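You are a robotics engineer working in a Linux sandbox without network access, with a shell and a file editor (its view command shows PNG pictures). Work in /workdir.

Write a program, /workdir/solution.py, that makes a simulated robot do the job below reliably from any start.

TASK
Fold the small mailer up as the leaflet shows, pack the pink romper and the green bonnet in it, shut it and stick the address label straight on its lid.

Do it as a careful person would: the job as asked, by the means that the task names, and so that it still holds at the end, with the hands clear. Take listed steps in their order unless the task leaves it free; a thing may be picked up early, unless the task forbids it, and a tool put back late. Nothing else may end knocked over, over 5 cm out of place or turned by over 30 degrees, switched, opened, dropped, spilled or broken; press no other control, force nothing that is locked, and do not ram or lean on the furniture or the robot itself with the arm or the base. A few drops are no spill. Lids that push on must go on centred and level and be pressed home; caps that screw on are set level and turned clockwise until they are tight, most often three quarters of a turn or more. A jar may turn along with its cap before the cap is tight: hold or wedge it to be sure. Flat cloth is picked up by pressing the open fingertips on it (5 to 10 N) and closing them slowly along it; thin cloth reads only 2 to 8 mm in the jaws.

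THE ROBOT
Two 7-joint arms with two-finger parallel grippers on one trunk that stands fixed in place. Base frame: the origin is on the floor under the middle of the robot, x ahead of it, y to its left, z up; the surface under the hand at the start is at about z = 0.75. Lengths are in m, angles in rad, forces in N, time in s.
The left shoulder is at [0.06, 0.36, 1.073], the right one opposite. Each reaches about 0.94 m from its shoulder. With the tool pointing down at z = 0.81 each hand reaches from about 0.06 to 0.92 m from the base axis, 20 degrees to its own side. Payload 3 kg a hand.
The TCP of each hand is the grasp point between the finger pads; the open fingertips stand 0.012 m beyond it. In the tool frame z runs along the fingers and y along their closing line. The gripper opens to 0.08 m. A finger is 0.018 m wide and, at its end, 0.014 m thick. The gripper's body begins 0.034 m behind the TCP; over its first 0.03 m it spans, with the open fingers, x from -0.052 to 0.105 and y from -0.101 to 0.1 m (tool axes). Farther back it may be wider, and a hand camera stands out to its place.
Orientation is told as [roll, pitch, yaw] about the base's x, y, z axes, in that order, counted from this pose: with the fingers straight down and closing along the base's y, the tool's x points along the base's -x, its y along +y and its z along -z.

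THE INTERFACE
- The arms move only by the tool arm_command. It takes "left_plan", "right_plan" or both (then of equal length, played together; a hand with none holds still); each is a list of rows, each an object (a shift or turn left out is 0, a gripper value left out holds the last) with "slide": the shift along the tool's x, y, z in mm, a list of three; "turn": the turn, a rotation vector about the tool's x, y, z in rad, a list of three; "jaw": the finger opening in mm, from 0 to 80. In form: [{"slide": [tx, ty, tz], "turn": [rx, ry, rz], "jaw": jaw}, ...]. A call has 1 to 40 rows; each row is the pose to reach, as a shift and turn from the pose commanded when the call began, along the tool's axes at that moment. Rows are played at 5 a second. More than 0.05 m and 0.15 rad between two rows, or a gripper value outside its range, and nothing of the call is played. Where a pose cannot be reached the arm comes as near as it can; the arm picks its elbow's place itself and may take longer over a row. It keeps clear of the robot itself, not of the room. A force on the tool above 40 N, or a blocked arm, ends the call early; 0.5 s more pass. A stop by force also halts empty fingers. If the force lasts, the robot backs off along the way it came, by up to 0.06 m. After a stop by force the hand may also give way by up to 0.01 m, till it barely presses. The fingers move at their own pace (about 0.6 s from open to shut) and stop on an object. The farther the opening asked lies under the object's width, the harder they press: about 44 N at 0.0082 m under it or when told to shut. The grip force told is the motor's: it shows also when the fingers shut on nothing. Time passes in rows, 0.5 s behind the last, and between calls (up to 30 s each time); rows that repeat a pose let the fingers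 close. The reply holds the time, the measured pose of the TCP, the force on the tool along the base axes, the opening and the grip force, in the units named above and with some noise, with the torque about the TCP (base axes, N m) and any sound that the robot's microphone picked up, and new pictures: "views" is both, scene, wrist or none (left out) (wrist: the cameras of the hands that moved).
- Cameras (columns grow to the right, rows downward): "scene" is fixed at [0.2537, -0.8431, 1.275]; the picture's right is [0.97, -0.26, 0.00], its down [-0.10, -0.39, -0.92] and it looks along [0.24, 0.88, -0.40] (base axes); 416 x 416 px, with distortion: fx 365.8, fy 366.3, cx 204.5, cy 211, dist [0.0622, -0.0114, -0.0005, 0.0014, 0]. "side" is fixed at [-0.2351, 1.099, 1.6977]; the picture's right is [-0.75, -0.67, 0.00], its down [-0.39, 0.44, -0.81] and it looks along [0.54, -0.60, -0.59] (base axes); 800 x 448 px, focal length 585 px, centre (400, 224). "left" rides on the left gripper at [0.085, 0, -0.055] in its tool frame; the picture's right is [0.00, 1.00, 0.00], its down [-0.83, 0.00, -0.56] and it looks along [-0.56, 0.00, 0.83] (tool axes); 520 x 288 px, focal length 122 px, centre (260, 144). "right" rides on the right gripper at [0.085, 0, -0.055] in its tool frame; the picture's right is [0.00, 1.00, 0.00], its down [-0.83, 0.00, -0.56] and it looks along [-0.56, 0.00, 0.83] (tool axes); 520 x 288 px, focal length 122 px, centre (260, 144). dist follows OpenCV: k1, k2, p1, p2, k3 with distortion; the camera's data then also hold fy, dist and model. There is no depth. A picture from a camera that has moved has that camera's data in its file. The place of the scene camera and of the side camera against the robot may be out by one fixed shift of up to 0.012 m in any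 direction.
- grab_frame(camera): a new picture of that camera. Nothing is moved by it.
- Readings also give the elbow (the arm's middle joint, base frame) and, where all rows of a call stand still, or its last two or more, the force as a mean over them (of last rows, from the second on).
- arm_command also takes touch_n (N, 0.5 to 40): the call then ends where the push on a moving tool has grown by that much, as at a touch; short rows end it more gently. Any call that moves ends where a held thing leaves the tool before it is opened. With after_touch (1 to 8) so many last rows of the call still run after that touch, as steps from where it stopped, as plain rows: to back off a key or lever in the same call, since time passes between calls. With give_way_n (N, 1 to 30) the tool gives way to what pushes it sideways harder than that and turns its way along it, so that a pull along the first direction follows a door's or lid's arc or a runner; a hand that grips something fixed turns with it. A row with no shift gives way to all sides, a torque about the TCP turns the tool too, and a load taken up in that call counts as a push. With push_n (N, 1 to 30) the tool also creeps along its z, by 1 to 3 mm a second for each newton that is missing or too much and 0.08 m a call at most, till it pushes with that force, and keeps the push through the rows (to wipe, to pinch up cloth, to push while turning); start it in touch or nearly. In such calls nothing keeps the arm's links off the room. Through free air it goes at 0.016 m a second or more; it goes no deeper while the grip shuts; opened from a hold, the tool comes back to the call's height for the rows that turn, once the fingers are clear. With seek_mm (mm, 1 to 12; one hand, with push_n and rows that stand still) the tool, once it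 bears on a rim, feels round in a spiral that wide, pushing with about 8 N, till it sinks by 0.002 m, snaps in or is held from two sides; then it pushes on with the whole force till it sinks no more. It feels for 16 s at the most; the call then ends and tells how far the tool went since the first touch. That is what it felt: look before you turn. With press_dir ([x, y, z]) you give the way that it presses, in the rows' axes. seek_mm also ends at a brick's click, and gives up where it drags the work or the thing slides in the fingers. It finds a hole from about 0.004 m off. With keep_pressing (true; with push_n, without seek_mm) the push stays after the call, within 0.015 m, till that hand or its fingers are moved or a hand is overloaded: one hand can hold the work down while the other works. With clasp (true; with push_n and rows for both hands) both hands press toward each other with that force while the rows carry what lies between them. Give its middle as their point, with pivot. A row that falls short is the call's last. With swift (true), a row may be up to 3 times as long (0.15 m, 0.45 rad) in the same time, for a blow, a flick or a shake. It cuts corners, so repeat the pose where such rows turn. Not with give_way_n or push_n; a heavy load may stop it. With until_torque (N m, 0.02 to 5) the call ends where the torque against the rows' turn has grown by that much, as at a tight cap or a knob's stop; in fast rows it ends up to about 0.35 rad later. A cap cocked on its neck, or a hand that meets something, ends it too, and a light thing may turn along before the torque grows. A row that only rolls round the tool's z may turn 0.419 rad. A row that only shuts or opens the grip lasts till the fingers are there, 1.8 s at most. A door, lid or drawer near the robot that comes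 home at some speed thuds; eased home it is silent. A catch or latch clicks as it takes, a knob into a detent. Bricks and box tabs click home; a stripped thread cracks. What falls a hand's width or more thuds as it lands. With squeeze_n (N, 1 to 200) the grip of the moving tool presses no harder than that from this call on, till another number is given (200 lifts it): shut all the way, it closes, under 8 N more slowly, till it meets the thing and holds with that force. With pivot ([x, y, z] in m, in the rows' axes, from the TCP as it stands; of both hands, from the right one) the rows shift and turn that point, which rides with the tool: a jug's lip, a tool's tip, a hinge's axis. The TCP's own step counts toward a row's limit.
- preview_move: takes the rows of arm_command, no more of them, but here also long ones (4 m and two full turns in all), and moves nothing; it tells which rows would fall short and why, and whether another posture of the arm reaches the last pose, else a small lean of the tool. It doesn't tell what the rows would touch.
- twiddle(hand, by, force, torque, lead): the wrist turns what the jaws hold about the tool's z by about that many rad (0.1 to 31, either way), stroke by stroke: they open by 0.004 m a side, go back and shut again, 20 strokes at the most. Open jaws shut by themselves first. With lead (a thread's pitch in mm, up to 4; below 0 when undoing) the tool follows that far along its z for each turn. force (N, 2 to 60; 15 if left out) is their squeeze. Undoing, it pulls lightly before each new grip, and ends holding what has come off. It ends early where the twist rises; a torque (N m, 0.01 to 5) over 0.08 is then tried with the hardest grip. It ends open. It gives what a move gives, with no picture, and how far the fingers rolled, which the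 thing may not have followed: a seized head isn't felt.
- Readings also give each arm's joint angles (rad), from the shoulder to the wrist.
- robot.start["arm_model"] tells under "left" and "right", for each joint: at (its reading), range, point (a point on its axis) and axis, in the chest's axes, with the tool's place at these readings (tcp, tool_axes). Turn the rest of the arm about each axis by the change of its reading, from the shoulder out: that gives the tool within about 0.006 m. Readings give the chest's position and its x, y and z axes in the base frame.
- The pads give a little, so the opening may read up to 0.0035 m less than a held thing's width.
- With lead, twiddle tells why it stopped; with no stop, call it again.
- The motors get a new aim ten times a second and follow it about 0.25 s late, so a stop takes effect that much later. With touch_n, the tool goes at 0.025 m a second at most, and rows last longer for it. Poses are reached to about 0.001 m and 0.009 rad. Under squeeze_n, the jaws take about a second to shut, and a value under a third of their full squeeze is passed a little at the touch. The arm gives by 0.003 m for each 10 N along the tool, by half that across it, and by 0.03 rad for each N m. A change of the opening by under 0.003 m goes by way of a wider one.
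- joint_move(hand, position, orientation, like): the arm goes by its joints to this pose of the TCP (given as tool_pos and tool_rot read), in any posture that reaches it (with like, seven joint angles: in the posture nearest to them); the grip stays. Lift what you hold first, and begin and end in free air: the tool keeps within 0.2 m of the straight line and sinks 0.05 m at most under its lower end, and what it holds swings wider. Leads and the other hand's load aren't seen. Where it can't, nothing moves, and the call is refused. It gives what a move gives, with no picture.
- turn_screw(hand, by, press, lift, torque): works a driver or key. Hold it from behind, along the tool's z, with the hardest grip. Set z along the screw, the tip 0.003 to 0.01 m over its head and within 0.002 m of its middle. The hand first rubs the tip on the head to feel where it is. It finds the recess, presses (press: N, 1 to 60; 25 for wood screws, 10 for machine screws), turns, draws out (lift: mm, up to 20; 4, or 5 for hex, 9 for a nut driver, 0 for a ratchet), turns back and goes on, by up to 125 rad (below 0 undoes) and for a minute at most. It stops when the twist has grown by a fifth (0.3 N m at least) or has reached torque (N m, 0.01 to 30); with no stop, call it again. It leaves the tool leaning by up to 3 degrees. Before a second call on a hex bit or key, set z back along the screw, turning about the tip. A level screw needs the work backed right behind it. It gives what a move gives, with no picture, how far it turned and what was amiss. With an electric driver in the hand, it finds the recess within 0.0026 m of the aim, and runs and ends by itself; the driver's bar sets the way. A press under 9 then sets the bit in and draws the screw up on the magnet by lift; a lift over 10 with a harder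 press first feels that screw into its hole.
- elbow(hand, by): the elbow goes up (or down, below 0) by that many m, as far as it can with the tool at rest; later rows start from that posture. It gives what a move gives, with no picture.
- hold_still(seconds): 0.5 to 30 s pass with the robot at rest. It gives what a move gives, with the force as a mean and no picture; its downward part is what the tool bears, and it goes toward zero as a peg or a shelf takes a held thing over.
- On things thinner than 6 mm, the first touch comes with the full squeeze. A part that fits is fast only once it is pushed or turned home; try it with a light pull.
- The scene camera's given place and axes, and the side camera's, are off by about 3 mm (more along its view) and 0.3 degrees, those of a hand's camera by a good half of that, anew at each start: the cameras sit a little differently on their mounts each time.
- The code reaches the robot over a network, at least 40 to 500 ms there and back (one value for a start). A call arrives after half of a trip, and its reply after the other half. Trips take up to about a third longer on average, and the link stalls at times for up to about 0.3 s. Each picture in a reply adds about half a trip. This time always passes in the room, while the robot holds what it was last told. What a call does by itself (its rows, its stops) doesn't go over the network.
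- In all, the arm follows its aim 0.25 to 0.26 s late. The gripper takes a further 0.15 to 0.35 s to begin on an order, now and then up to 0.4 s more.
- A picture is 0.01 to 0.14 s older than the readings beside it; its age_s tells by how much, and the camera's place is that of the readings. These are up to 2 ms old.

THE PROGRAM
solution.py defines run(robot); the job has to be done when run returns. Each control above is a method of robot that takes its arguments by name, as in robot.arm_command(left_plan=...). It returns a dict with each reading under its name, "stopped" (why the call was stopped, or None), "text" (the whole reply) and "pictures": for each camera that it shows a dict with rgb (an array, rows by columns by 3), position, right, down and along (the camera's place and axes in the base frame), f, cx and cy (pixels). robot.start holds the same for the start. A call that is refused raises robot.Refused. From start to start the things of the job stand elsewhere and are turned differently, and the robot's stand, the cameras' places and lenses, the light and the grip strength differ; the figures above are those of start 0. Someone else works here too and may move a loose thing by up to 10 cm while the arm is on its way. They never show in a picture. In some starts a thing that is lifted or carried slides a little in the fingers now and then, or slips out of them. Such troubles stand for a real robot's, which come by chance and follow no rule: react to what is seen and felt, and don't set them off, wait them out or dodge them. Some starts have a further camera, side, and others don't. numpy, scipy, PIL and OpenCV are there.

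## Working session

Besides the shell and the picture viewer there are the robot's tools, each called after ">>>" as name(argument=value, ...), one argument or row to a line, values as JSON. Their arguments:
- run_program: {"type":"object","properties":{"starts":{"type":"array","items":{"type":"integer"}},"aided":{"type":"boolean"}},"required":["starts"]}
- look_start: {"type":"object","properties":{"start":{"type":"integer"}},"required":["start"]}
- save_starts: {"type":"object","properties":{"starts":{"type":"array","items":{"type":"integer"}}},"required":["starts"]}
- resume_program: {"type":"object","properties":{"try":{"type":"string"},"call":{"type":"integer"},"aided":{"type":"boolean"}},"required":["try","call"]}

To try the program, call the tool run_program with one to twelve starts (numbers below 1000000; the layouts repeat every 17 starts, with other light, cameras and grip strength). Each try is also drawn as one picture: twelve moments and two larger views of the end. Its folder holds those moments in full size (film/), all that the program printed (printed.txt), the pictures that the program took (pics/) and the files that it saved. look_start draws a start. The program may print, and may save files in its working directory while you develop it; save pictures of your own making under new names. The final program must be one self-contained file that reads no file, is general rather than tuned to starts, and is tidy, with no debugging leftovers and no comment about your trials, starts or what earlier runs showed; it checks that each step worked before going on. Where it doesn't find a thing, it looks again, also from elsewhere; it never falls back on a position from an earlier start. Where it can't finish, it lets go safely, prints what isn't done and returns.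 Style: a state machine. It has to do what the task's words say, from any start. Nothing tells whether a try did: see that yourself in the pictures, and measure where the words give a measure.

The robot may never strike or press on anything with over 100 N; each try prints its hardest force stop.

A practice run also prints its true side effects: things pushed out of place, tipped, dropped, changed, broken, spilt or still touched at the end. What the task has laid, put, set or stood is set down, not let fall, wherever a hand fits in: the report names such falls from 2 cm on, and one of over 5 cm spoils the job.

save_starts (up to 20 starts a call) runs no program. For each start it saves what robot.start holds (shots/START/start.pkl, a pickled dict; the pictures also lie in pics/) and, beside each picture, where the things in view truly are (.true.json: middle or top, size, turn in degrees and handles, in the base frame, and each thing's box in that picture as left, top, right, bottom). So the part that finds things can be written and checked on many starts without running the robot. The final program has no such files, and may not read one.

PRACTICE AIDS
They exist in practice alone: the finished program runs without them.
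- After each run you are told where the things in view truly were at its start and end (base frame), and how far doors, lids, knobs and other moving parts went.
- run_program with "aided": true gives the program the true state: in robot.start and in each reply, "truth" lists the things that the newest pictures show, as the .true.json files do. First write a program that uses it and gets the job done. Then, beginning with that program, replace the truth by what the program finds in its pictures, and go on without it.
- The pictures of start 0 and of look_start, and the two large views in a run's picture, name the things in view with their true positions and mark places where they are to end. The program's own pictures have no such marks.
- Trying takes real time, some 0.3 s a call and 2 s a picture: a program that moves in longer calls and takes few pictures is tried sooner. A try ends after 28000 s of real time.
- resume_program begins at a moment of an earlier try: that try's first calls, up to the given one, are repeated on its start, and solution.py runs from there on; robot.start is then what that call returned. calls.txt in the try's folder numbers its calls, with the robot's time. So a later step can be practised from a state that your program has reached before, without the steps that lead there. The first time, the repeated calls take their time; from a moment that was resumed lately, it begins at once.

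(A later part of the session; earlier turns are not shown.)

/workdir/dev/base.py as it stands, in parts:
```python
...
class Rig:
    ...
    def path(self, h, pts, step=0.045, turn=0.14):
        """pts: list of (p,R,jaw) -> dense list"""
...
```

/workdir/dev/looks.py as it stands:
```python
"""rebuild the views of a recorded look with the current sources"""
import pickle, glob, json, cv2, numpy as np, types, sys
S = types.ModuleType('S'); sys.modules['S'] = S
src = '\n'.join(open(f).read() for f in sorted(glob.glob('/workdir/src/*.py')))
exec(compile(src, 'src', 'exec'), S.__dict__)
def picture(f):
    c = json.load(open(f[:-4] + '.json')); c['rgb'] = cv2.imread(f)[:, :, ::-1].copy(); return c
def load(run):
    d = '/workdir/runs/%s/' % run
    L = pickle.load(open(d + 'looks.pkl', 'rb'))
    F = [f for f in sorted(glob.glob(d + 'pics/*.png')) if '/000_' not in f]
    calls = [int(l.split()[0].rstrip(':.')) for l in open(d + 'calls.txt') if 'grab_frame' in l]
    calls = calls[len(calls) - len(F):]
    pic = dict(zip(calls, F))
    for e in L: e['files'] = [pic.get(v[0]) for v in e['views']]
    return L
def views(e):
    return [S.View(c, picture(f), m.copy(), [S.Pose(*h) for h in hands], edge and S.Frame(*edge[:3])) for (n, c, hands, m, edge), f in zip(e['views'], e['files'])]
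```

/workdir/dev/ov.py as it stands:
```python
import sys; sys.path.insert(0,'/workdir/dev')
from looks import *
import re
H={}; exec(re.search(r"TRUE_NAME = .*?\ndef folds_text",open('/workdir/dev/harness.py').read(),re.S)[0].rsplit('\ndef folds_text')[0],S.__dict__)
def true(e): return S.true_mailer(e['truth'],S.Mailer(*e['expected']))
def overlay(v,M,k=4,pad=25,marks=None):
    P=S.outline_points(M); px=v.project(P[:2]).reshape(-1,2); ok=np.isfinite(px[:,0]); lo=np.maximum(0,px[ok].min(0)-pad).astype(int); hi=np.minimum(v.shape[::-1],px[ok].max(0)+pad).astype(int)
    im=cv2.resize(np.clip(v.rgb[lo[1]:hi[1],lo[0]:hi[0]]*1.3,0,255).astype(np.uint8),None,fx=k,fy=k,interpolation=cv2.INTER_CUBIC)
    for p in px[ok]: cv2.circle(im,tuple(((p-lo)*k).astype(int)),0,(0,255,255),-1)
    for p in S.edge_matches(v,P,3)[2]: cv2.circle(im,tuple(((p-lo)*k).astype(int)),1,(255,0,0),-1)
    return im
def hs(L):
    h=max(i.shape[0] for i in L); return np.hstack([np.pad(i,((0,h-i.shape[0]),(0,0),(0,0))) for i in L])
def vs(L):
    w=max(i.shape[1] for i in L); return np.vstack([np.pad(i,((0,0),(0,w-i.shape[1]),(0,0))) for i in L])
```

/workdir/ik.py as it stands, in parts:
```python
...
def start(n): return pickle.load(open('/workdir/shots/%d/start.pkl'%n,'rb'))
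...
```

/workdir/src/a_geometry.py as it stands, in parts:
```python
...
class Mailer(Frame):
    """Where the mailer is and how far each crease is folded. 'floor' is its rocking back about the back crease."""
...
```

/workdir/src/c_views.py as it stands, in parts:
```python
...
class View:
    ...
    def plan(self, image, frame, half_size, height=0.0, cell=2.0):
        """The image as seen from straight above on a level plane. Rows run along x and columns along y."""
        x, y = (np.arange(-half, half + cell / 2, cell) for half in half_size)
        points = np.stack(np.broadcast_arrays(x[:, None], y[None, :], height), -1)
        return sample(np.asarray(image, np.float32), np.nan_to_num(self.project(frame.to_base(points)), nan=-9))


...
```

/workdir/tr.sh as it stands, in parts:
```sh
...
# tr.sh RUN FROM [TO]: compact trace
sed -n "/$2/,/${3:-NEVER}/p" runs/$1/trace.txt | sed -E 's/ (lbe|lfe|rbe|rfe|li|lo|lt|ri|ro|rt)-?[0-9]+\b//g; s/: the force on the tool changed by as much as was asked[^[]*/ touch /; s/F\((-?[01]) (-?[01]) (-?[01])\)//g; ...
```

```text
truly, parts that move: small mailer left inner wall turns from 90 (shut) to 0 (open) degrees: -0 at the start, -0 to 110.2 on the way, 94.2 at the end; small mailer left wall top turns from 90 (shut) to 0 (open) degrees: -0 at the start, -0.8 to 98.6 on the way, 85.2 at the end; small mailer right inner wall turns from 90 (shut) to 0 (open) degrees: -0 at the start, -0 to 111.9 on the way, 96.2 at the end; small mailer left outer wall turns from 90 (shut) to 0 (open) degrees: -0 at the start, -0 to 90.4 on the way, 89.6 at the end; small mailer right wall top turns from 90 (shut) to 0 (open) degrees: -0 at the start, -0 to 92.1 on the way, 83.2 at the end; small mailer left front ear turns from 90 (shut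) to 0 (open) degrees: -0 at the start, -2.8 to 142.2 on the way, 89.4 at the end; small mailer right outer wall turns from 90 (shut) to 0 (open) degrees: -0 at the start, -0 to 90.4 on the way, 89.6 at the end; small mailer left back ear turns from 90 (shut) to 0 (open) degrees: 0 at the start, -3.3 to 143 on the way, 89.4 at the end
The mailer is packed, shut and labelled.
END rub_label t=939 wall=1802

start 18: the program ran to its end; ended at 876 s after 401 calls; force stops 0; side effects: none; picture: runs/070_start18/film.png
truly, at the start (base frame, m): small mailer middle [0.597, -0.05, 0.751], turned -90.0 degrees; pink romper middle [0.627, 0.27, 0.758], turned -7.0 degrees; small mailer inside top [0.601, -0.05, 0.753], turned -90.0 degrees; green bonnet middle [0.606, 0.399, 0.759], turned 82.0 degrees; address label middle [0.585, -0.407, 0.825], turned -111.0 degrees; small mailer left inner wall middle [0.597, 0.157, 0.751], turned to -0.0 degrees (shut 90.0, open 0.0); small mailer left wall top middle [0.597, 0.122, 0.751], turned to -0.0 degrees (shut 90.0, open 0.0); small mailer left outer wall middle [0.597, 0.086, 0.751], turned to -0.0 degrees (shut 90.0, open 0.0); small mailer right outer wall middle [0.597, -0.186, 0.751], turned to -0.0 degrees (shut 90.0, open 0.0); small mailer right front ear middle [0.518, -0.171, 0.751], turned to -0.0 degrees (shut 90.0, open 0.0); small mailer right wall top middle [0.597, -0.222, 0.751], turned to -0.0 degrees (shut 90.0, open 0.0); small mailer left front ear middle [0.518, 0.071, 0.751], turned to -0.0 degrees (shut 90.0, open 0.0); small mailer right inner wall middle [0.597, -0.257, 0.751], turned to -0.0 degrees (shut 90.0, open 0.0); small mailer right back ear middle [0.676, -0.171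, 0.751], turned to 0.0 degrees (shut 90.0, open 0.0); small mailer left back ear middle [0.676, 0.071, 0.751], turned to 0.0 degrees (shut 90.0, open 0.0); small mailer front wall middle [0.516, -0.05, 0.751], turned to 0.0 degrees (shut 90.0, open 0.0)
truly, at the end (base frame, m): small mailer middle [0.541, 0.015, 0.751], turned -86.0 degrees; pink romper middle [0.544, 0.009, 0.76]; small mailer inside top [0.545, 0.016, 0.753], turned -86.0 degrees; green bonnet middle [0.545, 0.01, 0.775]; address label middle [0.543, 0.015, 0.816], turned -86.0 degrees; small mailer right wall top middle [0.548, -0.084, 0.817], turned to 84.2 degrees (shut 90.0, open 0.0); small mailer left wall top middle [0.533, 0.115, 0.817], turned to 87.5 degrees (shut 90.0, open 0.0); small mailer right lid wing middle [0.551, -0.075, 0.791], turned to 91.5 degrees (shut 90.0, open 0.0); small mailer right outer wall middle [0.548, -0.088, 0.784], turned to 89.6 degrees (shut 90.0, open 0.0); small mailer left lid wing middle [0.538, 0.108, 0.791], turned to 89.1 degrees (shut 90.0, open 0.0); small mailer right front ear middle [0.519, -0.086, 0.784], turned to 89.4 degrees (shut 90.0, open 0.0); small mailer right inner wall middle [0.548, -0.081, 0.786], turned to 95.1 degrees (shut 90.0, open 0.0); small mailer left outer wall middle [0.533, 0.119, 0.784], turned to 89.6 degrees (shut 90.0, open 0.0); small mailer left front ear middle [0.505, 0.113, 0.784], turned to 89.4 degrees (shut 90.0, open 0.0); small mailer left inner wall middle [0.534, 0.112, 0.785], turned to 91.9 degrees (shut 90.0, open 0.0); small mailer right back ear middle [0.575, -0.082, 0.783], turned to 89.4 degrees (shut 90.0, open 0.0)
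truly, parts that move: small mailer left inner wall turns from 90 (shut) to 0 (open) degrees: -0 at the start, -0 to 109.7 on the way, 91.9 at the end; small mailer left wall top turns from 90 (shut) to 0 (open) degrees: -0 at the start, -0.8 to 98.9 on the way, 87.5 at the end; small mailer left outer wall turns from 90 (shut) to 0 (open) degrees: -0 at the start, -0 to 90.4 on the way, 89.6 at the end; small mailer right outer wall turns from 90 (shut) to 0 (open) degrees: -0 at the start, -0 to 90.4 on the way, 89.6 at the end; small mailer right front ear turns from 90 (shut) to 0 (open) degrees: -0 at the start, -5.1 to 137.3 on the way, 89.4 at the end; small mailer right wall top turns from 90 (shut) to 0 (open) degrees: -0 at the start, -0 to 94 on the way, 84.2 at the end; small mailer left front ear turns from 90 (shut) to 0 (open) degrees: -0 at the start, -3.3 to 141.5 on the way, 89.4 at the end; small mailer right inner wall turns from 90 (shut) to 0 (open) degrees: -0 at the start, -0 to 112 on the way, 95.1 at the end
TROUBLE crease_flaps 261 a hand could not reach its place
Could not fold the tuck flap and the left wing: a hand could not reach its place.
The mailer is packed, shut and labelled.
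END rub_label t=875 wall=1809

start 29: the program ran to its end; ended at 1025 s after 411 calls; force stops 0; side effects: none; picture: runs/070_start29/film.png
truly, at the start (base frame, m): small mailer middle [0.387, -0.051, 0.751], turned -92.0 degrees; pink romper middle [0.401, 0.273, 0.758], turned -14.0 degrees; small mailer inside top [0.391, -0.051, 0.753], turned -92.0 degrees; green bonnet middle [0.379, 0.412, 0.759], turned -113.0 degrees; address label middle [0.389, -0.432, 0.825], turned -92.0 degrees; bagged navy top middle [0.667, 0.377, 0.782], turned -88.0 degrees; small mailer right lid wing middle [0.543, -0.172, 0.751], turned to 0.0 degrees (shut 90.0, open 0.0); small mailer right back ear middle [0.463, -0.175, 0.751], turned to 0.0 degrees (shut 90.0, open 0.0); bagged checked shirt middle [0.722, 0.391, 0.763], turned -89.0 degrees; small mailer lid middle [0.548, -0.056, 0.751], turned to -0.0 degrees (shut 90.0, open 0.0); small mailer tuck flap middle [0.624, -0.059, 0.751], turned to -0.0 degrees (shut 90.0, open 0.0); small mailer right wall top middle [0.381, -0.222, 0.751], turned to -0.0 degrees (shut 90.0, open 0.0); small mailer right outer wall middle [0.383, -0.187, 0.751], turned to -0.0 degrees (shut 90.0, open 0.0); small mailer right inner wall middle [0.38, -0.257, 0.751], turned to -0.0 degrees (shut 90.0, open 0.0); small mailer back wall middle [0.469, -0.054, 0.751], turned to -0.0 degrees (shut 90.0, open 0.0); label feeder middle [0.432, -0.433, 0.787], turned -92.0 degrees
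truly, at the end (base frame, m): small mailer middle [0.535, -0.009, 0.751], turned -84.0 degrees; pink romper middle [0.534, -0.012, 0.76]; small mailer inside top [0.539, -0.009, 0.753], turned -84.0 degrees; green bonnet middle [0.542, -0.01, 0.774]; address label middle [0.541, -0.022, 0.816], turned -84.0 degrees; small mailer right wall top middle [0.545, -0.109, 0.817], turned to 81.6 degrees (shut 90.0, open 0.0); small mailer left wall top middle [0.524, 0.09, 0.817], turned to 87.1 degrees (shut 90.0, open 0.0); small mailer right lid wing middle [0.548, -0.1, 0.791], turned to 90.2 degrees (shut 90.0, open 0.0); small mailer right outer wall middle [0.546, -0.112, 0.784], turned to 89.6 degrees (shut 90.0, open 0.0); small mailer right inner wall middle [0.545, -0.105, 0.786], turned to 97.7 degrees (shut 90.0, open 0.0); small mailer right front ear middle [0.517, -0.112, 0.784], turned to 89.4 degrees (shut 90.0, open 0.0); small mailer left lid wing middle [0.529, 0.083, 0.791], turned to 89.1 degrees (shut 90.0, open 0.0); small mailer left outer wall middle [0.524, 0.094, 0.784], turned to 89.6 degrees (shut 90.0, open 0.0); small mailer left front ear middle [0.495, 0.087, 0.784], turned to 89.4 degrees (shut 90.0, open 0.0); small mailer left inner wall middle [0.524, 0.086, 0.785], turned to 92.2 degrees (shut 90.0, open 0.0); small mailer right back ear middle [0.573, -0.106, 0.783], turned to 89.4 degrees (shut 90.0, open 0.0)
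truly, parts that move: small mailer right lid wing turns from 90 (shut) to 0 (open) degrees: 0 at the start, -1.5 to 151.3 on the way, 90.2 at the end; small mailer right back ear turns from 90 (shut) to 0 (open) degrees: 0 at the start, -1.2 to 140.1 on the way, 89.4 at the end; small mailer lid turns from 90 (shut) to 0 (open) degrees: -0 at the start, -2.7 to 93.3 on the way, 93.2 at the end; small mailer tuck flap turns from 90 (shut) to 0 (open) degrees: -0 at the start, -0.7 to 120.6 on the way, 86.1 at the end; small mailer right wall top turns from 90 (shut) to 0 (open) degrees: -0 at the start, -0 to 92.4 on the way, 81.6 at the end; small mailer right outer wall turns from 90 (shut) to 0 (open) degrees: -0 at the start, -0 to 90.4 on the way, 89.6 at the end; small mailer right inner wall turns from 90 (shut) to 0 (open) degrees: -0 at the start, -0 to 110.1 on the way, 97.7 at the end; small mailer back wall turns from 90 (shut) to 0 (open) degrees: -0 at the start, -0 to 133.3 on the way, 89.6 at the end
TROUBLE crease_flaps 268 a hand could not reach its place
Could not fold the tuck flap and the left wing: a hand could not reach its place.
The mailer is packed, shut and labelled.
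END rub_label t=1022 wall=1989
```

```bash
cd /workdir; for s in 17 27 20 21 18 29 22; do echo S$s; grep -B1 "!! TROUBLE a hand" runs/070_start$s/trace.txt | grep -v "^!!\|^--" | sed -E 's/ \[.*//; s/hand out of reach, approached as far as the arm can//' | cut -c1-260; done; for s in 19 28; do cat runs/070_start$s/trace.txt | head -3 | cut -c1-200; head -5 runs/070_start$s/calls.txt | cut -c1-200; done
```

```text
S17
103 t203 fold_ears:1306  l(-56.7 70.4 38.5)F(-2 0 13)w2.8 R(-90.0 -170.5 140.7)F(0 0 -1)w0.1 | right : row 6 (row 6: the arm would meet the other arm; short by 0.015 m and 0.0 rad) 
127 t234 fold_ears:1306  l(-56.7 69.5 38.7)F(-1 -1 10)w2.9 R(-89.1 -164.4 125.6)F(1 -1 -2)w0.1 | right : row 7 (row 7: the arm would meet the other arm; short by 0.034 m and 0.0 rad) 
160 t315 fold_ears:1316  l(-56.5 70.3 37.7)F(0 -1 10)w2.8 R(15.1 -162.7 37.0)F(1 -0 0)w79.3 | right : row 6 (row 6: the arm would meet the other arm; short by 0.005 m and 0.0 rad) 
S27
103 t221 fold_ears:1306  l(-57.1 70.1 36.0)F(-3 -1 8)w2.6 R(-89.1 -167.3 132.9)F(0 -1 0)w0.0 | right : row 6 (row 6: the arm would meet the other arm; short by 0.006 m and 0.0 rad) 
S20
180 t486 raise_flap:1331  L(-20.8 201.9 131.9)F(-1 -0 0)w0.0 R(-52.7 -70.7 39.4)F(-1 0 1)w2.9 | left : row 1 (row 1: joint 5, 6 at its end (1 is at the shoulder); short by 0.004 m and 0.07 rad) 
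298 t713 crease_flaps:1481  L(16.8 30.2 178.5)F(3 -1 5)w0.0 r(-51.2 -64.5 51.4)F(-4 2 6)w2.6 | left : row 13 (row 13: the arm would meet the other arm; short by 0.003 m and 0.0 rad) 
322 t759 crease_flaps:1481  L(18.2 29.3 181.9)F(-0 -1 5)w0.0 r(-50.6 -66.0 50.7)F(-3 -0 6)w2.7 | left : row 13 (row 13: the arm would meet the other arm; short by 0.007 m and 0.0 rad) 
346 t803 crease_flaps:1481  L(21.9 29.4 183.1)F(1 1 3)w0.0 r(-49.6 -65.2 49.7)F(-2 0 6)w3.0 | left : row 12 (row 12: the arm would meet the other arm; short by 0.004 m and 0.0 rad) 
S21
266 t579 crease_flaps:1481  L(8.9 30.1 169.5)F(3 1 4)w0.1 r(-50.5 -65.6 49.3)F(-3 -1 5)w2.4 | left : row 15 (row 15: the arm would meet the other arm; short by 0.007 m and 0.0 rad) 
S18
261 t570 crease_flaps:1481  L(1.1 29.0 160.5)F(4 0 5)w0.0 r(-51.8 -66.2 51.4)F(-6 -0 10)w2.8 | left : row 17 (row 17: the arm would meet the other arm; short by 0.004 m and 0.0 rad) 
S29
268 t669 crease_flaps:1481  L(4.3 29.5 161.3)F(3 1 3)w0.2 r(-51.8 -64.8 51.3)F(-5 -2 8)w2.6 | left : row 17 (row 17: the arm would meet the other arm; short by 0.005 m and 0.0 rad) 
S22
290 t603 seek_garment:1422  L(680.2 91.1 259.7)F(-1 -1 0)w0.0 | left : row 7 (row 7: the arm is stretched; short by 0.012 m and 0.0 rad) 
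305 t624 seek_garment:1422  L(682.6 98.5 261.1)F(-0 0 1)w0.0 | left : row 7 (row 7: the arm is stretched; short by 0.021 m and 0.0 rad) 
== survey call 0 t=0 wall 0
   REFUSED joint_move it found no way there; nothing moved
!! TROUBLE a move was refused: it found no way there; nothing moved
== survey call 0 t=0 wall 0
   REFUSED joint_move it found no way there; nothing moved
!! TROUBLE a move was refused: it found no way there; nothing movedhead: cannot open 'runs/070_start19/calls.txt' for reading: No such file or directory
head: cannot open 'runs/070_start28/calls.txt' for reading: No such file or directory
```

```bash
cd /workdir && for s in 27 24 20 21 22 30 33 18 29; do echo S$s; grep -h "PACKED" runs/070_start$s/trace.txt | cut -c1-170; done; ls shots | tr '\n' ' '
```

```text
S27
   PACKED pink 0 [([-210.0, 379.0, 8.0], -105.0, 0, [0.75, 0.767]), ([-200.0, 534.0, 9.0], -269.0, 3, [0.748, 0.769])]
   PACKED pink 4560 [([-1.0, -7.0, 10.0], 0, None, None), ([-200.0, 534.0, 9.0], -269.0, 3, [0.748, 0.769])]
   PACKED green 0 [([-0.0, -6.0, 10.0], 0, None, None), ([-205.0, 533.0, 9.0], -269.0, 3, [0.748, 0.769])]
   PACKED green 2402 [([0.0, -21.0, 10.0], 0, None, None), ([25.0, -2.0, 21.0], 0, None, None)]
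S24
   PACKED pink 0 [([-130.0, 369.0, 8.0], -86.0, 0, [0.75, 0.767]), ([-174.0, 495.0, 9.0], -165.0, 3, [0.748, 0.769])]
   PACKED pink 3886 [([3.0, -1.0, 11.0], 0, None, None), ([-174.0, 495.0, 9.0], -165.0, 3, [0.748, 0.769])]
   PACKED green 0 [([4.0, 0.0, 11.0], 0, None, None), ([-176.0, 495.0, 9.0], -165.0, 3, [0.748, 0.769])]
   PACKED green 344 [([3.0, 0.0, 10.0], 0, None, None), ([-5.0, -9.0, 26.0], 0, None, None)]
   PACKED green 343 [([4.0, -1.0, 10.0], 0, None, None), ([-5.0, -10.0, 26.0], 0, None, None)]
   PACKED green 1104 [([22.0, 13.0, 10.0], 0, None, None), ([20.0, 11.0, 26.0], 0, None, None)]
S20
   PACKED pink 44 [([-126.0, 345.0, 8.0], -90.0, 0, [0.75, 0.767]), ([-124.0, 476.0, 9.0], -163.0, 3, [0.748, 0.769])]
   PACKED pink 4911 [([-4.0, -5.0, 11.0], 0, None, None), ([-124.0, 476.0, 9.0], -163.0, 3, [0.748, 0.769])]
   PACKED green 0 [([-3.0, -4.0, 11.0], 0, None, None), ([-127.0, 476.0, 9.0], -163.0, 3, [0.748, 0.769])]
   PACKED green 4669 [([-2.0, -4.0, 10.0], 0, None, None), ([-0.0, -4.0, 25.0], 0, None, None)]
S21
   PACKED pink 60 [([-166.0, 377.0, 8.0], -68.0, 0, [0.75, 0.767]), ([-220.0, 482.0, 9.0], -269.0, 3, [0.748, 0.769])]
   PACKED pink 5463 [([8.0, -2.0, 11.0], 0, None, None), ([-220.0, 482.0, 9.0], -269.0, 3, [0.748, 0.769])]
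   PACKED green 0 [([10.0, -1.0, 11.0], 0, None, None), ([-220.0, 482.0, 9.0], -269.0, 3, [0.748, 0.769])]
   PACKED green 4723 [([10.0, -1.0, 10.0], 0, None, None), ([4.0, -7.0, 26.0], 0, None, None)]
S22
   PACKED pink 0 [([30.0, 347.0, 8.0], -84.0, 0, [0.75, 0.767]), ([-50.0, 472.0, 9.0], -175.0, 3, [0.748, 0.769])]
   PACKED pink 3935 [([1.0, -1.0, 11.0], 0, None, None), ([-50.0, 472.0, 9.0], -175.0, 3, [0.748, 0.769])]
   PACKED green 0 [([1.0, 0.0, 11.0], 0, None, None), ([-47.0, 473.0, 9.0], -175.0, 3, [0.748, 0.769])]
   PACKED green 912 [([0.0, -1.0, 10.0], 0, None, None), ([-2.0, -5.0, 28.0], 0, None, None)]
   PACKED green 944 [([1.0, -1.0, 10.0], 0, None, None), ([-1.0, -5.0, 28.0], 0, None, None)]
   PACKED green 896 [([2.0, -2.0, 10.0], 0, None, None), ([-0.0, -6.0, 28.0], 0, None, None)]
S30
   PACKED pink 0 [([32.0, 337.0, 8.0], -90.0, 0, [0.75, 0.767]), ([47.0, 436.0, 9.0], -109.0, 3, [0.748, 0.769])]
   PACKED pink 4076 [([-3.0, 2.0, 11.0], 0, None, None), ([47.0, 436.0, 9.0], -109.0, 3, [0.748, 0.769])]
   PACKED green 0 [([-2.0, 3.0, 11.0], 0, None, None), ([49.0, 437.0, 9.0], -109.0, 3, [0.748, 0.769])]
   PACKED green 4028 [([-2.0, 3.0, 10.0], 0, None, None), ([0.0, -13.0, 21.0], 0, None, None)]
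S33
   PACKED pink 2 [([22.0, 340.0, 8.0], -107.0, 0, [0.75, 0.767]), ([64.0, 445.0, 9.0], 85.0, 3, [0.748, 0.769])]
   PACKED pink 3772 [([8.0, 1.0, 10.0], 0, None, None), ([64.0, 445.0, 9.0], 85.0, 3, [0.748, 0.769])]
   PACKED green 0 [([8.0, 3.0, 10.0], 0, None, None), ([65.0, 446.0, 9.0], 85.0, 3, [0.748, 0.769])]
   PACKED green 4458 [([8.0, 3.0, 10.0], 0, None, None), ([-3.0, -1.0, 27.0], 0, None, None)]
S18
   PACKED pink 0 [([65.0, 329.0, 8.0], -97.0, 0, [0.75, 0.767]), ([44.0, 458.0, 9.0], -8.0, 3, [0.748, 0.769])]
   PACKED pink 3941 [([3.0, -5.0, 10.0], 0, None, None), ([44.0, 458.0, 9.0], -8.0, 3, [0.748, 0.769])]
   PACKED green 0 [([3.0, -4.0, 10.0], 0, None, None), ([45.0, 459.0, 9.0], -8.0, 3, [0.748, 0.769])]
   PACKED green 4322 [([3.0, -4.0, 10.0], 0, None, None), ([4.0, -2.0, 26.0], 0, None, None)]
S29
   PACKED pink 0 [([-153.0, 355.0, 8.0], -104.0, 0, [0.75, 0.767]), ([-173.0, 494.0, 9.0], -203.0, 3, [0.748, 0.769])]
   PACKED pink 4603 [([-0.0, -4.0, 11.0], 0, None, None), ([-173.0, 494.0, 9.0], -203.0, 3, [0.748, 0.769])]
   PACKED green 0 [([2.0, -3.0, 11.0], 0, None, None), ([-174.0, 494.0, 9.0], -203.0, 3, [0.748, 0.769])]
   PACKED green 4442 [([2.0, -3.0, 10.0], 0, None, None), ([8.0, -2.0, 26.0], 0, None, None)]
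0 1 10 11 12 13 14 15 16 2 3 4 5 6 7 8 9 
```

```bash
cd /workdir && cat > /tmp/pk.py <<'E'
import sys; sys.path.insert(0,'/workdir/dev')
from looks import *
rows=[]
for n in (27,24,22,30,20,33):
    L=[e for e in load('070_start%d'%n) if e['kind']=='packed' and e['colour']=='green']
    ims=[]
    for e in (L[0],L[1]):
        v,=views(e); b=S.Mailer(*e['box'])
        im=np.dstack([v.plan(v.rgb[...,k],b,(70,120),22,1.0) for k in range(3)])[::-1,::-1]
        ims.append(im)
    rows.append(np.vstack(ims))
im=np.vstack([np.hstack(rows[:3]),np.hstack(rows[3:])])
cv2.imwrite('/workdir/v/pk.png',cv2.resize(im[:,:,::-1].astype(np.uint8),None,fx=1.6,fy=1.6))
E
python3 /tmp/pk.py
```

```text
(no output)
```

View /workdir/v/pk.png

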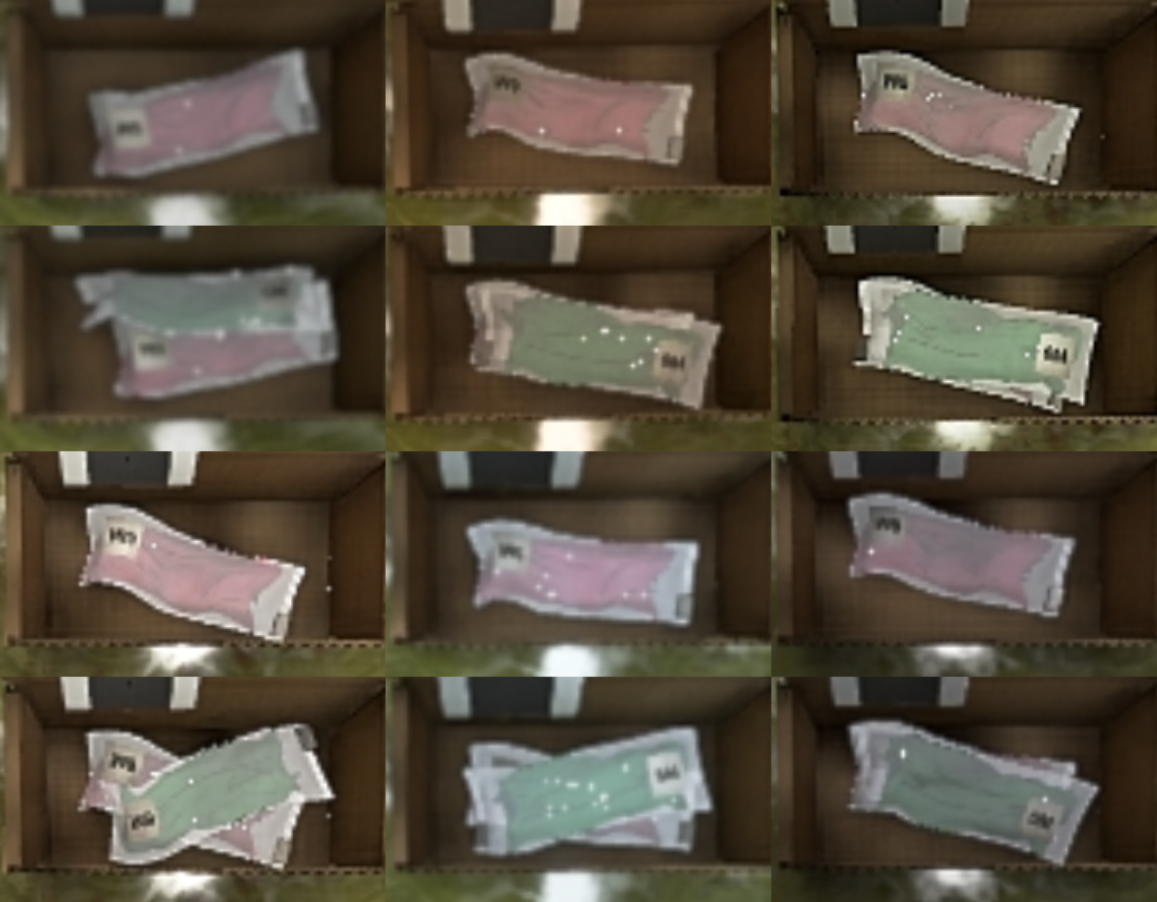

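```bash
cd /workdir && cat > /tmp/pk2.py <<'E'
import sys; sys.path.insert(0,'/workdir/dev')
from looks import *
import os
for run in ['070_start%d'%n for n in (27,24,22,30,20,33,21,18,29)]+['069_start%d'%n for n in (3,7,8,1)]:
    L=[e for e in load(run) if e['kind']=='packed']
    out=[]
    for e in L[:4]:
        v,=views(e); b=S.Mailer(*e['box'])
        tb=np.median(v.blue[v.table]); 
        P=lambda m: int(v.plan(m,b,(40,90),20).sum()*4)
        lit=v.clear&(v.rgb.max(2)>45)
        red=v.plan(v.red,b,(40,90),20); blue=v.plan(v.blue,b,(40,90),20)-tb
        out.append('p%4d g%4d'%(P(lit&(v.red>0.08)&(v.blue>tb+0.35)),P(lit&(v.red<-0.05)&(v.blue>tb+0.15))))
        if e is L[0]: first='tb %.2f card r%.2f b%.2f(95%% %.2f)'%(tb,np.median(red),np.median(blue),np.percentile(blue,95))
        last='last r%.2f b%.2f'%(np.median(red[15:26,35:56]),np.median(blue[15:26,35:56]))
        if e['colour']=='pink': pk='pink r%.2f b%.2f'%(np.median(red[15:26,35:56]),np.median(blue[15:26,35:56]))
    print(run[-7:],first,pk,last,' | '.join(out))
E
python3 /tmp/pk2.py
```

```text
start27 tb -0.58 card r0.19 b0.27(95% 0.31) pink r0.19 b0.63 last r0.03 b0.58 p   0 g   0 | p5254 g   0 | p5225 g   0 | p3156 g2402
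start24 tb -0.68 card r0.19 b0.27(95% 0.31) pink r0.19 b0.63 last r-0.16 b0.46 p   0 g   0 | p4814 g   0 | p4840 g   0 | p 562 g4455
start22 tb -0.64 card r0.20 b0.24(95% 0.27) pink r0.16 b0.60 last r-0.15 b0.45 p   0 g   0 | p4212 g   0 | p4139 g   0 | p  87 g4788
start30 tb -0.58 card r0.20 b0.24(95% 0.27) pink r0.14 b0.59 last r-0.13 b0.47 p   5 g   0 | p4356 g   0 | p4340 g   0 | p 598 g4027
start20 tb -0.54 card r0.19 b0.27(95% 0.30) pink r0.20 b0.65 last r-0.16 b0.48 p   5 g   0 | p5211 g   0 | p5413 g   0 | p 749 g4669
start33 tb -0.52 card r0.20 b0.23(95% 0.27) pink r0.13 b0.59 last r-0.12 b0.48 p   0 g   0 | p3935 g   0 | p3967 g   0 | p 366 g4457
start21 tb -0.52 card r0.19 b0.29(95% 0.32) pink r0.21 b0.67 last r-0.18 b0.47 p  38 g   0 | p5774 g   0 | p5682 g   0 | p 987 g4723
start18 tb -0.58 card r0.20 b0.22(95% 0.26) pink r0.12 b0.58 last r-0.11 b0.48 p   0 g   0 | p4584 g   0 | p4636 g   0 | p 501 g4312
start29 tb -0.55 card r0.19 b0.27(95% 0.30) pink r0.17 b0.63 last r-0.17 b0.46 p   0 g   0 | p5084 g   0 | p5139 g   0 | p1092 g4424
_start3 tb -0.54 card r0.18 b0.51(95% 0.65) pink r0.18 b0.65 last r-0.18 b0.48 p4816 g   0 | p 661 g4558
_start7 tb -0.58 card r0.17 b0.48(95% 0.63) pink r0.19 b0.63 last r-0.06 b0.53 p4696 g   0 | p1605 g3792
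_start8 tb -0.52 card r0.16 b0.43(95% 0.62) pink r0.15 b0.62 last r-0.13 b0.48 p4161 g   0 | p 566 g4190
_start1 tb -0.55 card r0.14 b0.44(95% 0.58) pink r0.13 b0.58 last r0.13 b0.58 p2841 g   0
```

>>> save_starts(
  starts=[19,28],
)

```text
shots/19: start.pkl, pics/000_scene.true.json, pics/000_right.true.json, pics/000_left.true.json, pics/000_side.true.json
shots/28: start.pkl, pics/000_scene.true.json, pics/000_right.true.json, pics/000_left.true.json, pics/000_side.true.json
```

```bash
cd /workdir && python3 - <<'E'
import pickle,glob
for n in (19,28,0,2,11,5,9):
    s=pickle.load(open('shots/%d/start.pkl'%n,'rb'))
    print(n,s['left_tool_pos'],s['left_tool_rot'],s['left_joint angles'],'|',s['right_tool_pos'],s['right_tool_rot'],s['right_joint angles'])
E
sed -n 1,60p dev/score.py | cut -c1-200; sed -n 1,50p ik.py | cut -c1-200
```

```text
19 [0.3942, 0.4541, 1.0408] [0.0, 0.0, 0.0] [-0.311, -0.602, 0.035, 2.728, 0.023, 1.016, -0.293] | [0.4836, 0.0373, 1.0204] [0.0, 0.0, 0.0] [0.677, 0.148, 0.08, 2.014, -0.014, 0.979, 0.763]
28 [0.4324, 0.4189, 1.0325] [0.0, 0.0, 0.0] [-0.206, -0.482, 0.047, 2.662, 0.026, 0.962, -0.178] | [0.4828, 0.0464, 1.0378] [0.0, 0.0, 0.0] [0.691, 0.147, 0.077, 1.97, -0.014, 1.025, 0.775]
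0 [0.429, 0.5398, 0.993] [0.0, 0.0, 0.0] [-0.461, -0.304, 0.007, 2.62, 0.003, 0.827, -0.456] | [0.6708, -0.0071, 1.0158] [0.0, 0.0, 0.0] [0.464, 0.539, 0.077, 1.449, -0.042, 1.155, 0.548]
2 [0.3726, 0.4216, 1.0651] [0.0, 0.0, 0.0] [-0.19, -0.74, -0.005, 2.752, -0.003, 1.129, -0.192] | [0.5337, -0.0297, 1.0449] [0.0, 0.0, 0.0] [0.531, 0.113, 0.082, 1.995, -0.01, 1.033, 0.616]
11 [0.4135, 0.4736, 0.9988] [0.0, 0.0, 0.0] [-0.332, -0.445, 0.021, 2.726, 0.012, 0.86, -0.321] | [0.5822, -0.0215, 1.025] [0.0, 0.0, 0.0] [0.499, 0.265, 0.082, 1.841, -0.024, 1.037, 0.592]
5 [0.6671, 0.1872, 1.0301] [0.0, 0.0, 0.0] [0.202, 0.286, 0.082, 1.798, -0.026, 1.059, 0.293] | [0.6137, -0.297, 1.0149] [0.0, 0.0, 0.0] [0.093, 0.089, 0.021, 2.11, -0.002, 0.942, 0.115]
9 [0.5293, 0.2439, 1.0258] [0.0, 0.0, 0.0] [0.133, -0.138, 0.106, 2.351, 0.017, 0.927, 0.229] | [0.6023, -0.2253, 1.0752] [0.0, 0.0, 0.0] [0.166, 0.031, 0.079, 2.021, -0.003, 1.091, 0.246]
import sys,glob,os; sys.path.insert(0,'/workdir/dev')
from ov import *
import collections
def cases(pattern, states=None):
    out=[]
    for d in sorted(glob.glob('/workdir/runs/'+pattern)):
        for k,e in enumerate(load(os.path.basename(d))):
            if e['kind']=='mailer' and e['truth'] and e['got'] and (not states or e['state'] in states): out.append((os.path.basename(d),k,e,views(e),true(e)))
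    return out
def score(C,fit,verbose=False):
    by=collections.defaultdict(list)
    for run,k,e,V,t in C:
        m=fit(e,V); fe={n:m.folds[n]-t.folds[n] for n in e['folds']}
        key=e['state']+':'+'+'.join(''.join(w[:2] for w in n.split()) for n in e['folds'])
        by[key].append([m.x-t.x,m.y-t.y,m.yaw-t.yaw,*fe.values()])
    for key,v in by.items():
        v=np.array(v); print('%-42s n%-2d mean %s max %s'%(key,len(v),' '.join('%5.1f'%x for x in v.mean(0)),' '.join('%4.1f'%x for x in abs(v).max(0))))
def refit(e,V): return S.fit_edges(S.Mailer(*e['got']),V,{**S.SETTLED,**e['folds']})[0]
import pickle, json
exec(open('/workdir/clear.py').read())
class Arm:
    def __init__(s,start,h):
        m=start['arm_model'][h]; s.h=h
        J=m['joints'] if 'joints' in m else m
        s.at=np.array(J['at'] if isinstance(J,dict) else [j['at'] for j in J]); g=lambda k: np.array(J[k] if isinstance(J,dict) else [j[k] for j in J],float)
        s.rng=g('range'); s.pt=g('point'); s.ax=g('axis'); s.tcp=np.array(m['tcp']); s.R0=np.array(m['tool_axes']).T
        s.c=np.array(start['chest position']); s.C=np.array(start['chest axes']).T
        s.q0=np.array(start[h+'_joint angles'])
    def fk(s,q):
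        R=np.eye(3); t=np.zeros(3); P=[];A=[]
        for i in range(7):
            P.append(R@s.pt[i]+t); A.append(R@s.ax[i])
            a=s.ax[i]; th=q[i]-s.at[i]; K=np.array([[0,-a[2],a[1]],[a[2],0,-a[0]],[-a[1],a[0],0]]); r=np.eye(3)+math.sin(th)*K+(1-math.cos(th))*K@K
            t=R@(s.pt[i]-r@s.pt[i])+t; R=R@r
        return s.C@(R@s.tcp+t)+s.c, s.C@R@s.R0, np.array(P)@s.C.T+s.c, np.array(A)@s.C.T
    def solve(s,p,R,q,it=60,centre=0.0):
        q=q.copy(); mid=s.rng.mean(1); half=(s.rng[:,1]-s.rng[:,0])/2
        for k in range(it):
            x,Rx,P,A=s.fk(q); e=np.r_[p-x,0.3*Rot.from_matrix(R@Rx.T).as_rotvec()]
            if np.linalg.norm(e)<2e-4 and k>3: break
            J=np.vstack([np.cross(A,x-P).T,0.3*A.T]); u=(q-mid)/half
            W=np.ones(7)
            for _ in range(2):
                Jw=J*W; Ji=Jw.T@np.linalg.inv(Jw@Jw.T+1e-4*np.eye(6)); dq=W*(Ji@e)+W*((np.eye(7)-Ji@Jw)@(-centre*u**5*(k<it//2)))
                W=np.where(((q+dq>s.rng[:,1]-0.03)&(dq>0))|((q+dq<s.rng[:,0]+0.03)&(dq<0)),0.02,W)
            q=np.clip(q+dq*min(1,0.3/max(1e-9,np.abs(dq).max())),s.rng[:,0]+0.02,s.rng[:,1]-0.02)
        return q,np.linalg.norm(e)*1000
    def reach(s,p,R,q=None):
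        q=s.q0 if q is None else q
        x,Rx,_,_=s.fk(q); rv=Rot.from_matrix(R@Rx.T).as_rotvec()
        for k in np.linspace(0.15,1,7): q,e=s.solve(x+(p-x)*k,Rot.from_rotvec(rv*k).as_matrix()@Rx,q,15,0.2)
        return s.solve(p,R,q,40,0.2)
    def margin(s,q): return np.minimum(q-s.rng[:,0],s.rng[:,1]-q)
def start(n): return pickle.load(open('/workdir/shots/%d/start.pkl'%n,'rb'))
def truths(n):
    T={}
    for c in ('scene','side','left','right'):
        try: T.update({t['name']:t for t in json.load(open('/workdir/shots/%d/pics/000_%s.true.json'%(n,c)))['things']})
        except FileNotFoundError: pass
    return T
_S=start(9); ARM={1:Arm(_S,'left'),-1:Arm(_S,'right')}
LAY=[(0.285,0.1),(0.34,-0.1),(0.435,-0.05),(0.49,-0.1),(0.54,-0.05)]
def feas(tag,s,xyz,R,off=(0,0,12)):
    out=[]
    for x,y in LAY:
        p=np.array([x,y,0.75])+np.array([xyz[0],s*xyz[1],xyz[2]])/1000-R@np.array([off[0],s*off[1],off[2]])/1000
        q,e=ARM[s].reach(p,R); m=ARM[s].margin(q)
        out.append('X%.0f(q%d)'%(e,m.argmin()+1) if e>1 else 'ok%.2f(q%d)'%(m.min(),m.argmin()+1))
```

```bash
cd /workdir && for s in 17 24 30; do echo S$s; c=$(grep -m1 "fold_ears:1306" runs/070_start$s/trace.txt | cut -d' ' -f1); grep -E "^($c|$((c-1))) " runs/070_start$s/trace.txt | sed -E 's/ \|.*\[/ [/' | cut -c1-200; grep -E "^($c|$((c-1))) " runs/070_start$s/joints.txt; done; for s in 20 21 30 33; do echo S$s;  c=$(grep -m1 "crease_flaps:1481" runs/070_start$s/trace.txt | cut -d' ' -f1); grep -E "^$c " runs/070_start$s/trace.txt | sed -E 's/ \|.*\[/ [/; s/ (lbe|lfe|rbe|rfe|li|lo|lt|ri|ro|rt)-?[0-9]+\b//g' | cut -c1-200; grep -E "^$c " runs/070_start$s/joints.txt; done
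```

```text
S17
102 t200 park:1040 joint_move l(-56.7 70.5 38.6)F(-2 1 14)w2.8 r(-13.7 -278.8 258.3)F(-1 1 0)w0.1  [ba76 fr78 lbe-1 lfe-1 li1 lt-1 LID1 rfe-1 tu1 box(537 117 1) y0 t0]
103 t203 fold_ears:1306  l(-56.7 70.4 38.5)F(-2 0 13)w2.8 R(-90.0 -170.5 140.7)F(0 0 -1)w0.1 [ba76 fr78 lbe-1 lfe-1 li1 lt-1 LID1 rfe-1 box(537 117 1) y0 t0]
102 [0.609, 0.344, -0.045, 2.515, 1.381, 0.049, -2.398] [0.2134, 0.2603, 1.3428] [0.206, -0.077, 0.197, 2.299, 0.021, 0.922, 0.389] [0.1116, -0.3361, 1.3937]
103 [0.609, 0.344, -0.044, 2.515, 1.381, 0.049, -2.398] [0.2134, 0.2603, 1.3428] [0.297, 0.091, 0.377, 2.492, -0.267, 0.473, 0.913] [0.1518, -0.2983, 1.3804]
S24
102 t228 park:1040 joint_move l(-56.8 68.8 39.5)F(-3 2 11)w2.8 r(-32.1 -256.1 258.1)F(-1 0 -0)w0.0  [ba77 fr78 lbe-1 lfe-1 li1 lt-1 LID1 rfe-1 tu1 box(555 70 1) y0 t0]
103 t230 fold_ears:1306  l(-56.8 68.7 39.4)F(-2 1 13)w2.8 R(-80.8 -145.7 23.9)F(-1 0 0)w0.0  [ba77 fr78 lbe-1 lfe-1 lt-1 rbe-1 rfe-1 box(555 70 1) y0 t0]
102 [0.367, 0.379, 0.18, 2.532, 0.585, -0.035, -1.655] [0.235, 0.2768, 1.3383] [0.258, -0.101, 0.103, 2.328, 0.012, 0.915, 0.356] [0.1059, -0.3379, 1.3951]
103 [0.368, 0.379, 0.178, 2.534, 0.585, -0.037, -1.653] [0.235, 0.2768, 1.3383] [0.454, 0.428, 0.096, 2.412, -0.532, 0.215, 1.063] [0.2399, -0.2654, 1.3243]
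S30
92 t208 park:1040 joint_move l(-55.4 71.0 38.7)F(-2 2 11)w2.6 r(-31.9 -233.3 257.2)F(-0 -1 0)w0.0  [ba77 fr78 lbe-1 lfe-1 li1 lt-1 LID1 rfe-1 tu1 box(554 27 1) y0 t0]
93 t211 fold_ears:1306  l(-55.4 71.3 38.6)F(-2 -1 10)w2.6 R(-78.9 -151.4 25.2)F(-1 0 1)w0.0  [ba77 fr78 lbe-1 lfe-1 lt-1 rbe-1 rfe-1 box(554 27 1) y0 t0]
92 [0.396, 0.405, 0.136, 2.512, 0.063, -0.042, -1.143] [0.2394, 0.2725, 1.3292] [0.199, -0.124, 0.12, 2.356, 0.021, 0.906, 0.304] [0.1002, -0.3427, 1.3995]
93 [0.396, 0.405, 0.136, 2.512, 0.063, -0.042, -1.143] [0.2394, 0.2725, 1.3292] [0.36, 0.384, 0.086, 2.494, -0.6, 0.169, 1.03] [0.2406, -0.2834, 1.3356]
S20
298 t713 crease_flaps:1481  L(16.8 30.2 178.5)F(3 -1 5)w0.0 r(-51.2 -64.5 51.4)F(-4 2 6)w2.6 [ba84 fr88 LID14 tu54 box(556 -140 1) y0 t0]
298 [0.482, 0.606, 0.319, 1.574, -0.222, 0.991, 0.862] [0.2655, 0.2217, 1.2876] [0.005, 0.332, 0.222, 2.442, 1.232, 0.552, -2.506] [0.2416, -0.3415, 1.3433]
S21
266 t579 crease_flaps:1481  L(8.9 30.1 169.5)F(3 1 4)w0.1 r(-50.5 -65.6 49.3)F(-3 -1 5)w2.4 [ba83 fr90 LID12 rw-1 tu77 box(554 -90 3) y0 t3]
266 [0.503, 0.482, 0.213, 1.782, -0.122, 0.895, 0.75] [0.2388, 0.2414, 1.3127] [0.047, 0.363, 0.311, 2.414, 1.316, 0.466, -2.475] [0.242, -0.3265, 1.3429]
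S30
260 t627 crease_flaps:1481  L(1.4 28.7 141.0)F(2 -1 5)w0.0 r(-50.9 -64.0 50.9)F(-4 -1 7)w2.8  [fr87 LID13 rw-2 tu116 box(549 -29 0) y2 t0]
260 [0.424, 0.407, 0.22, 1.988, -0.126, 0.756, 0.73] [0.232, 0.2604, 1.3293] [0.169, 0.398, 0.309, 2.356, 1.342, 0.431, -2.423] [0.2462, -0.3023, 1.3332]
S33
258 t641 crease_flaps:1481  L(0.9 27.7 142.2)F(2 1 5)w0.2 r(-52.0 -65.8 51.2)F(-5 -1 9)w2.8  [ba85 fr88 LID12 rw-1 tu115 box(558 -55 0) y1 t0]
258 [0.456, 0.464, 0.22, 1.892, -0.138, 0.796, 0.754] [0.244, 0.2512, 1.3179] [0.232, 0.379, 0.183, 2.363, 1.339, 0.492, -2.442] [0.2427, -0.2984, 1.3379]
```

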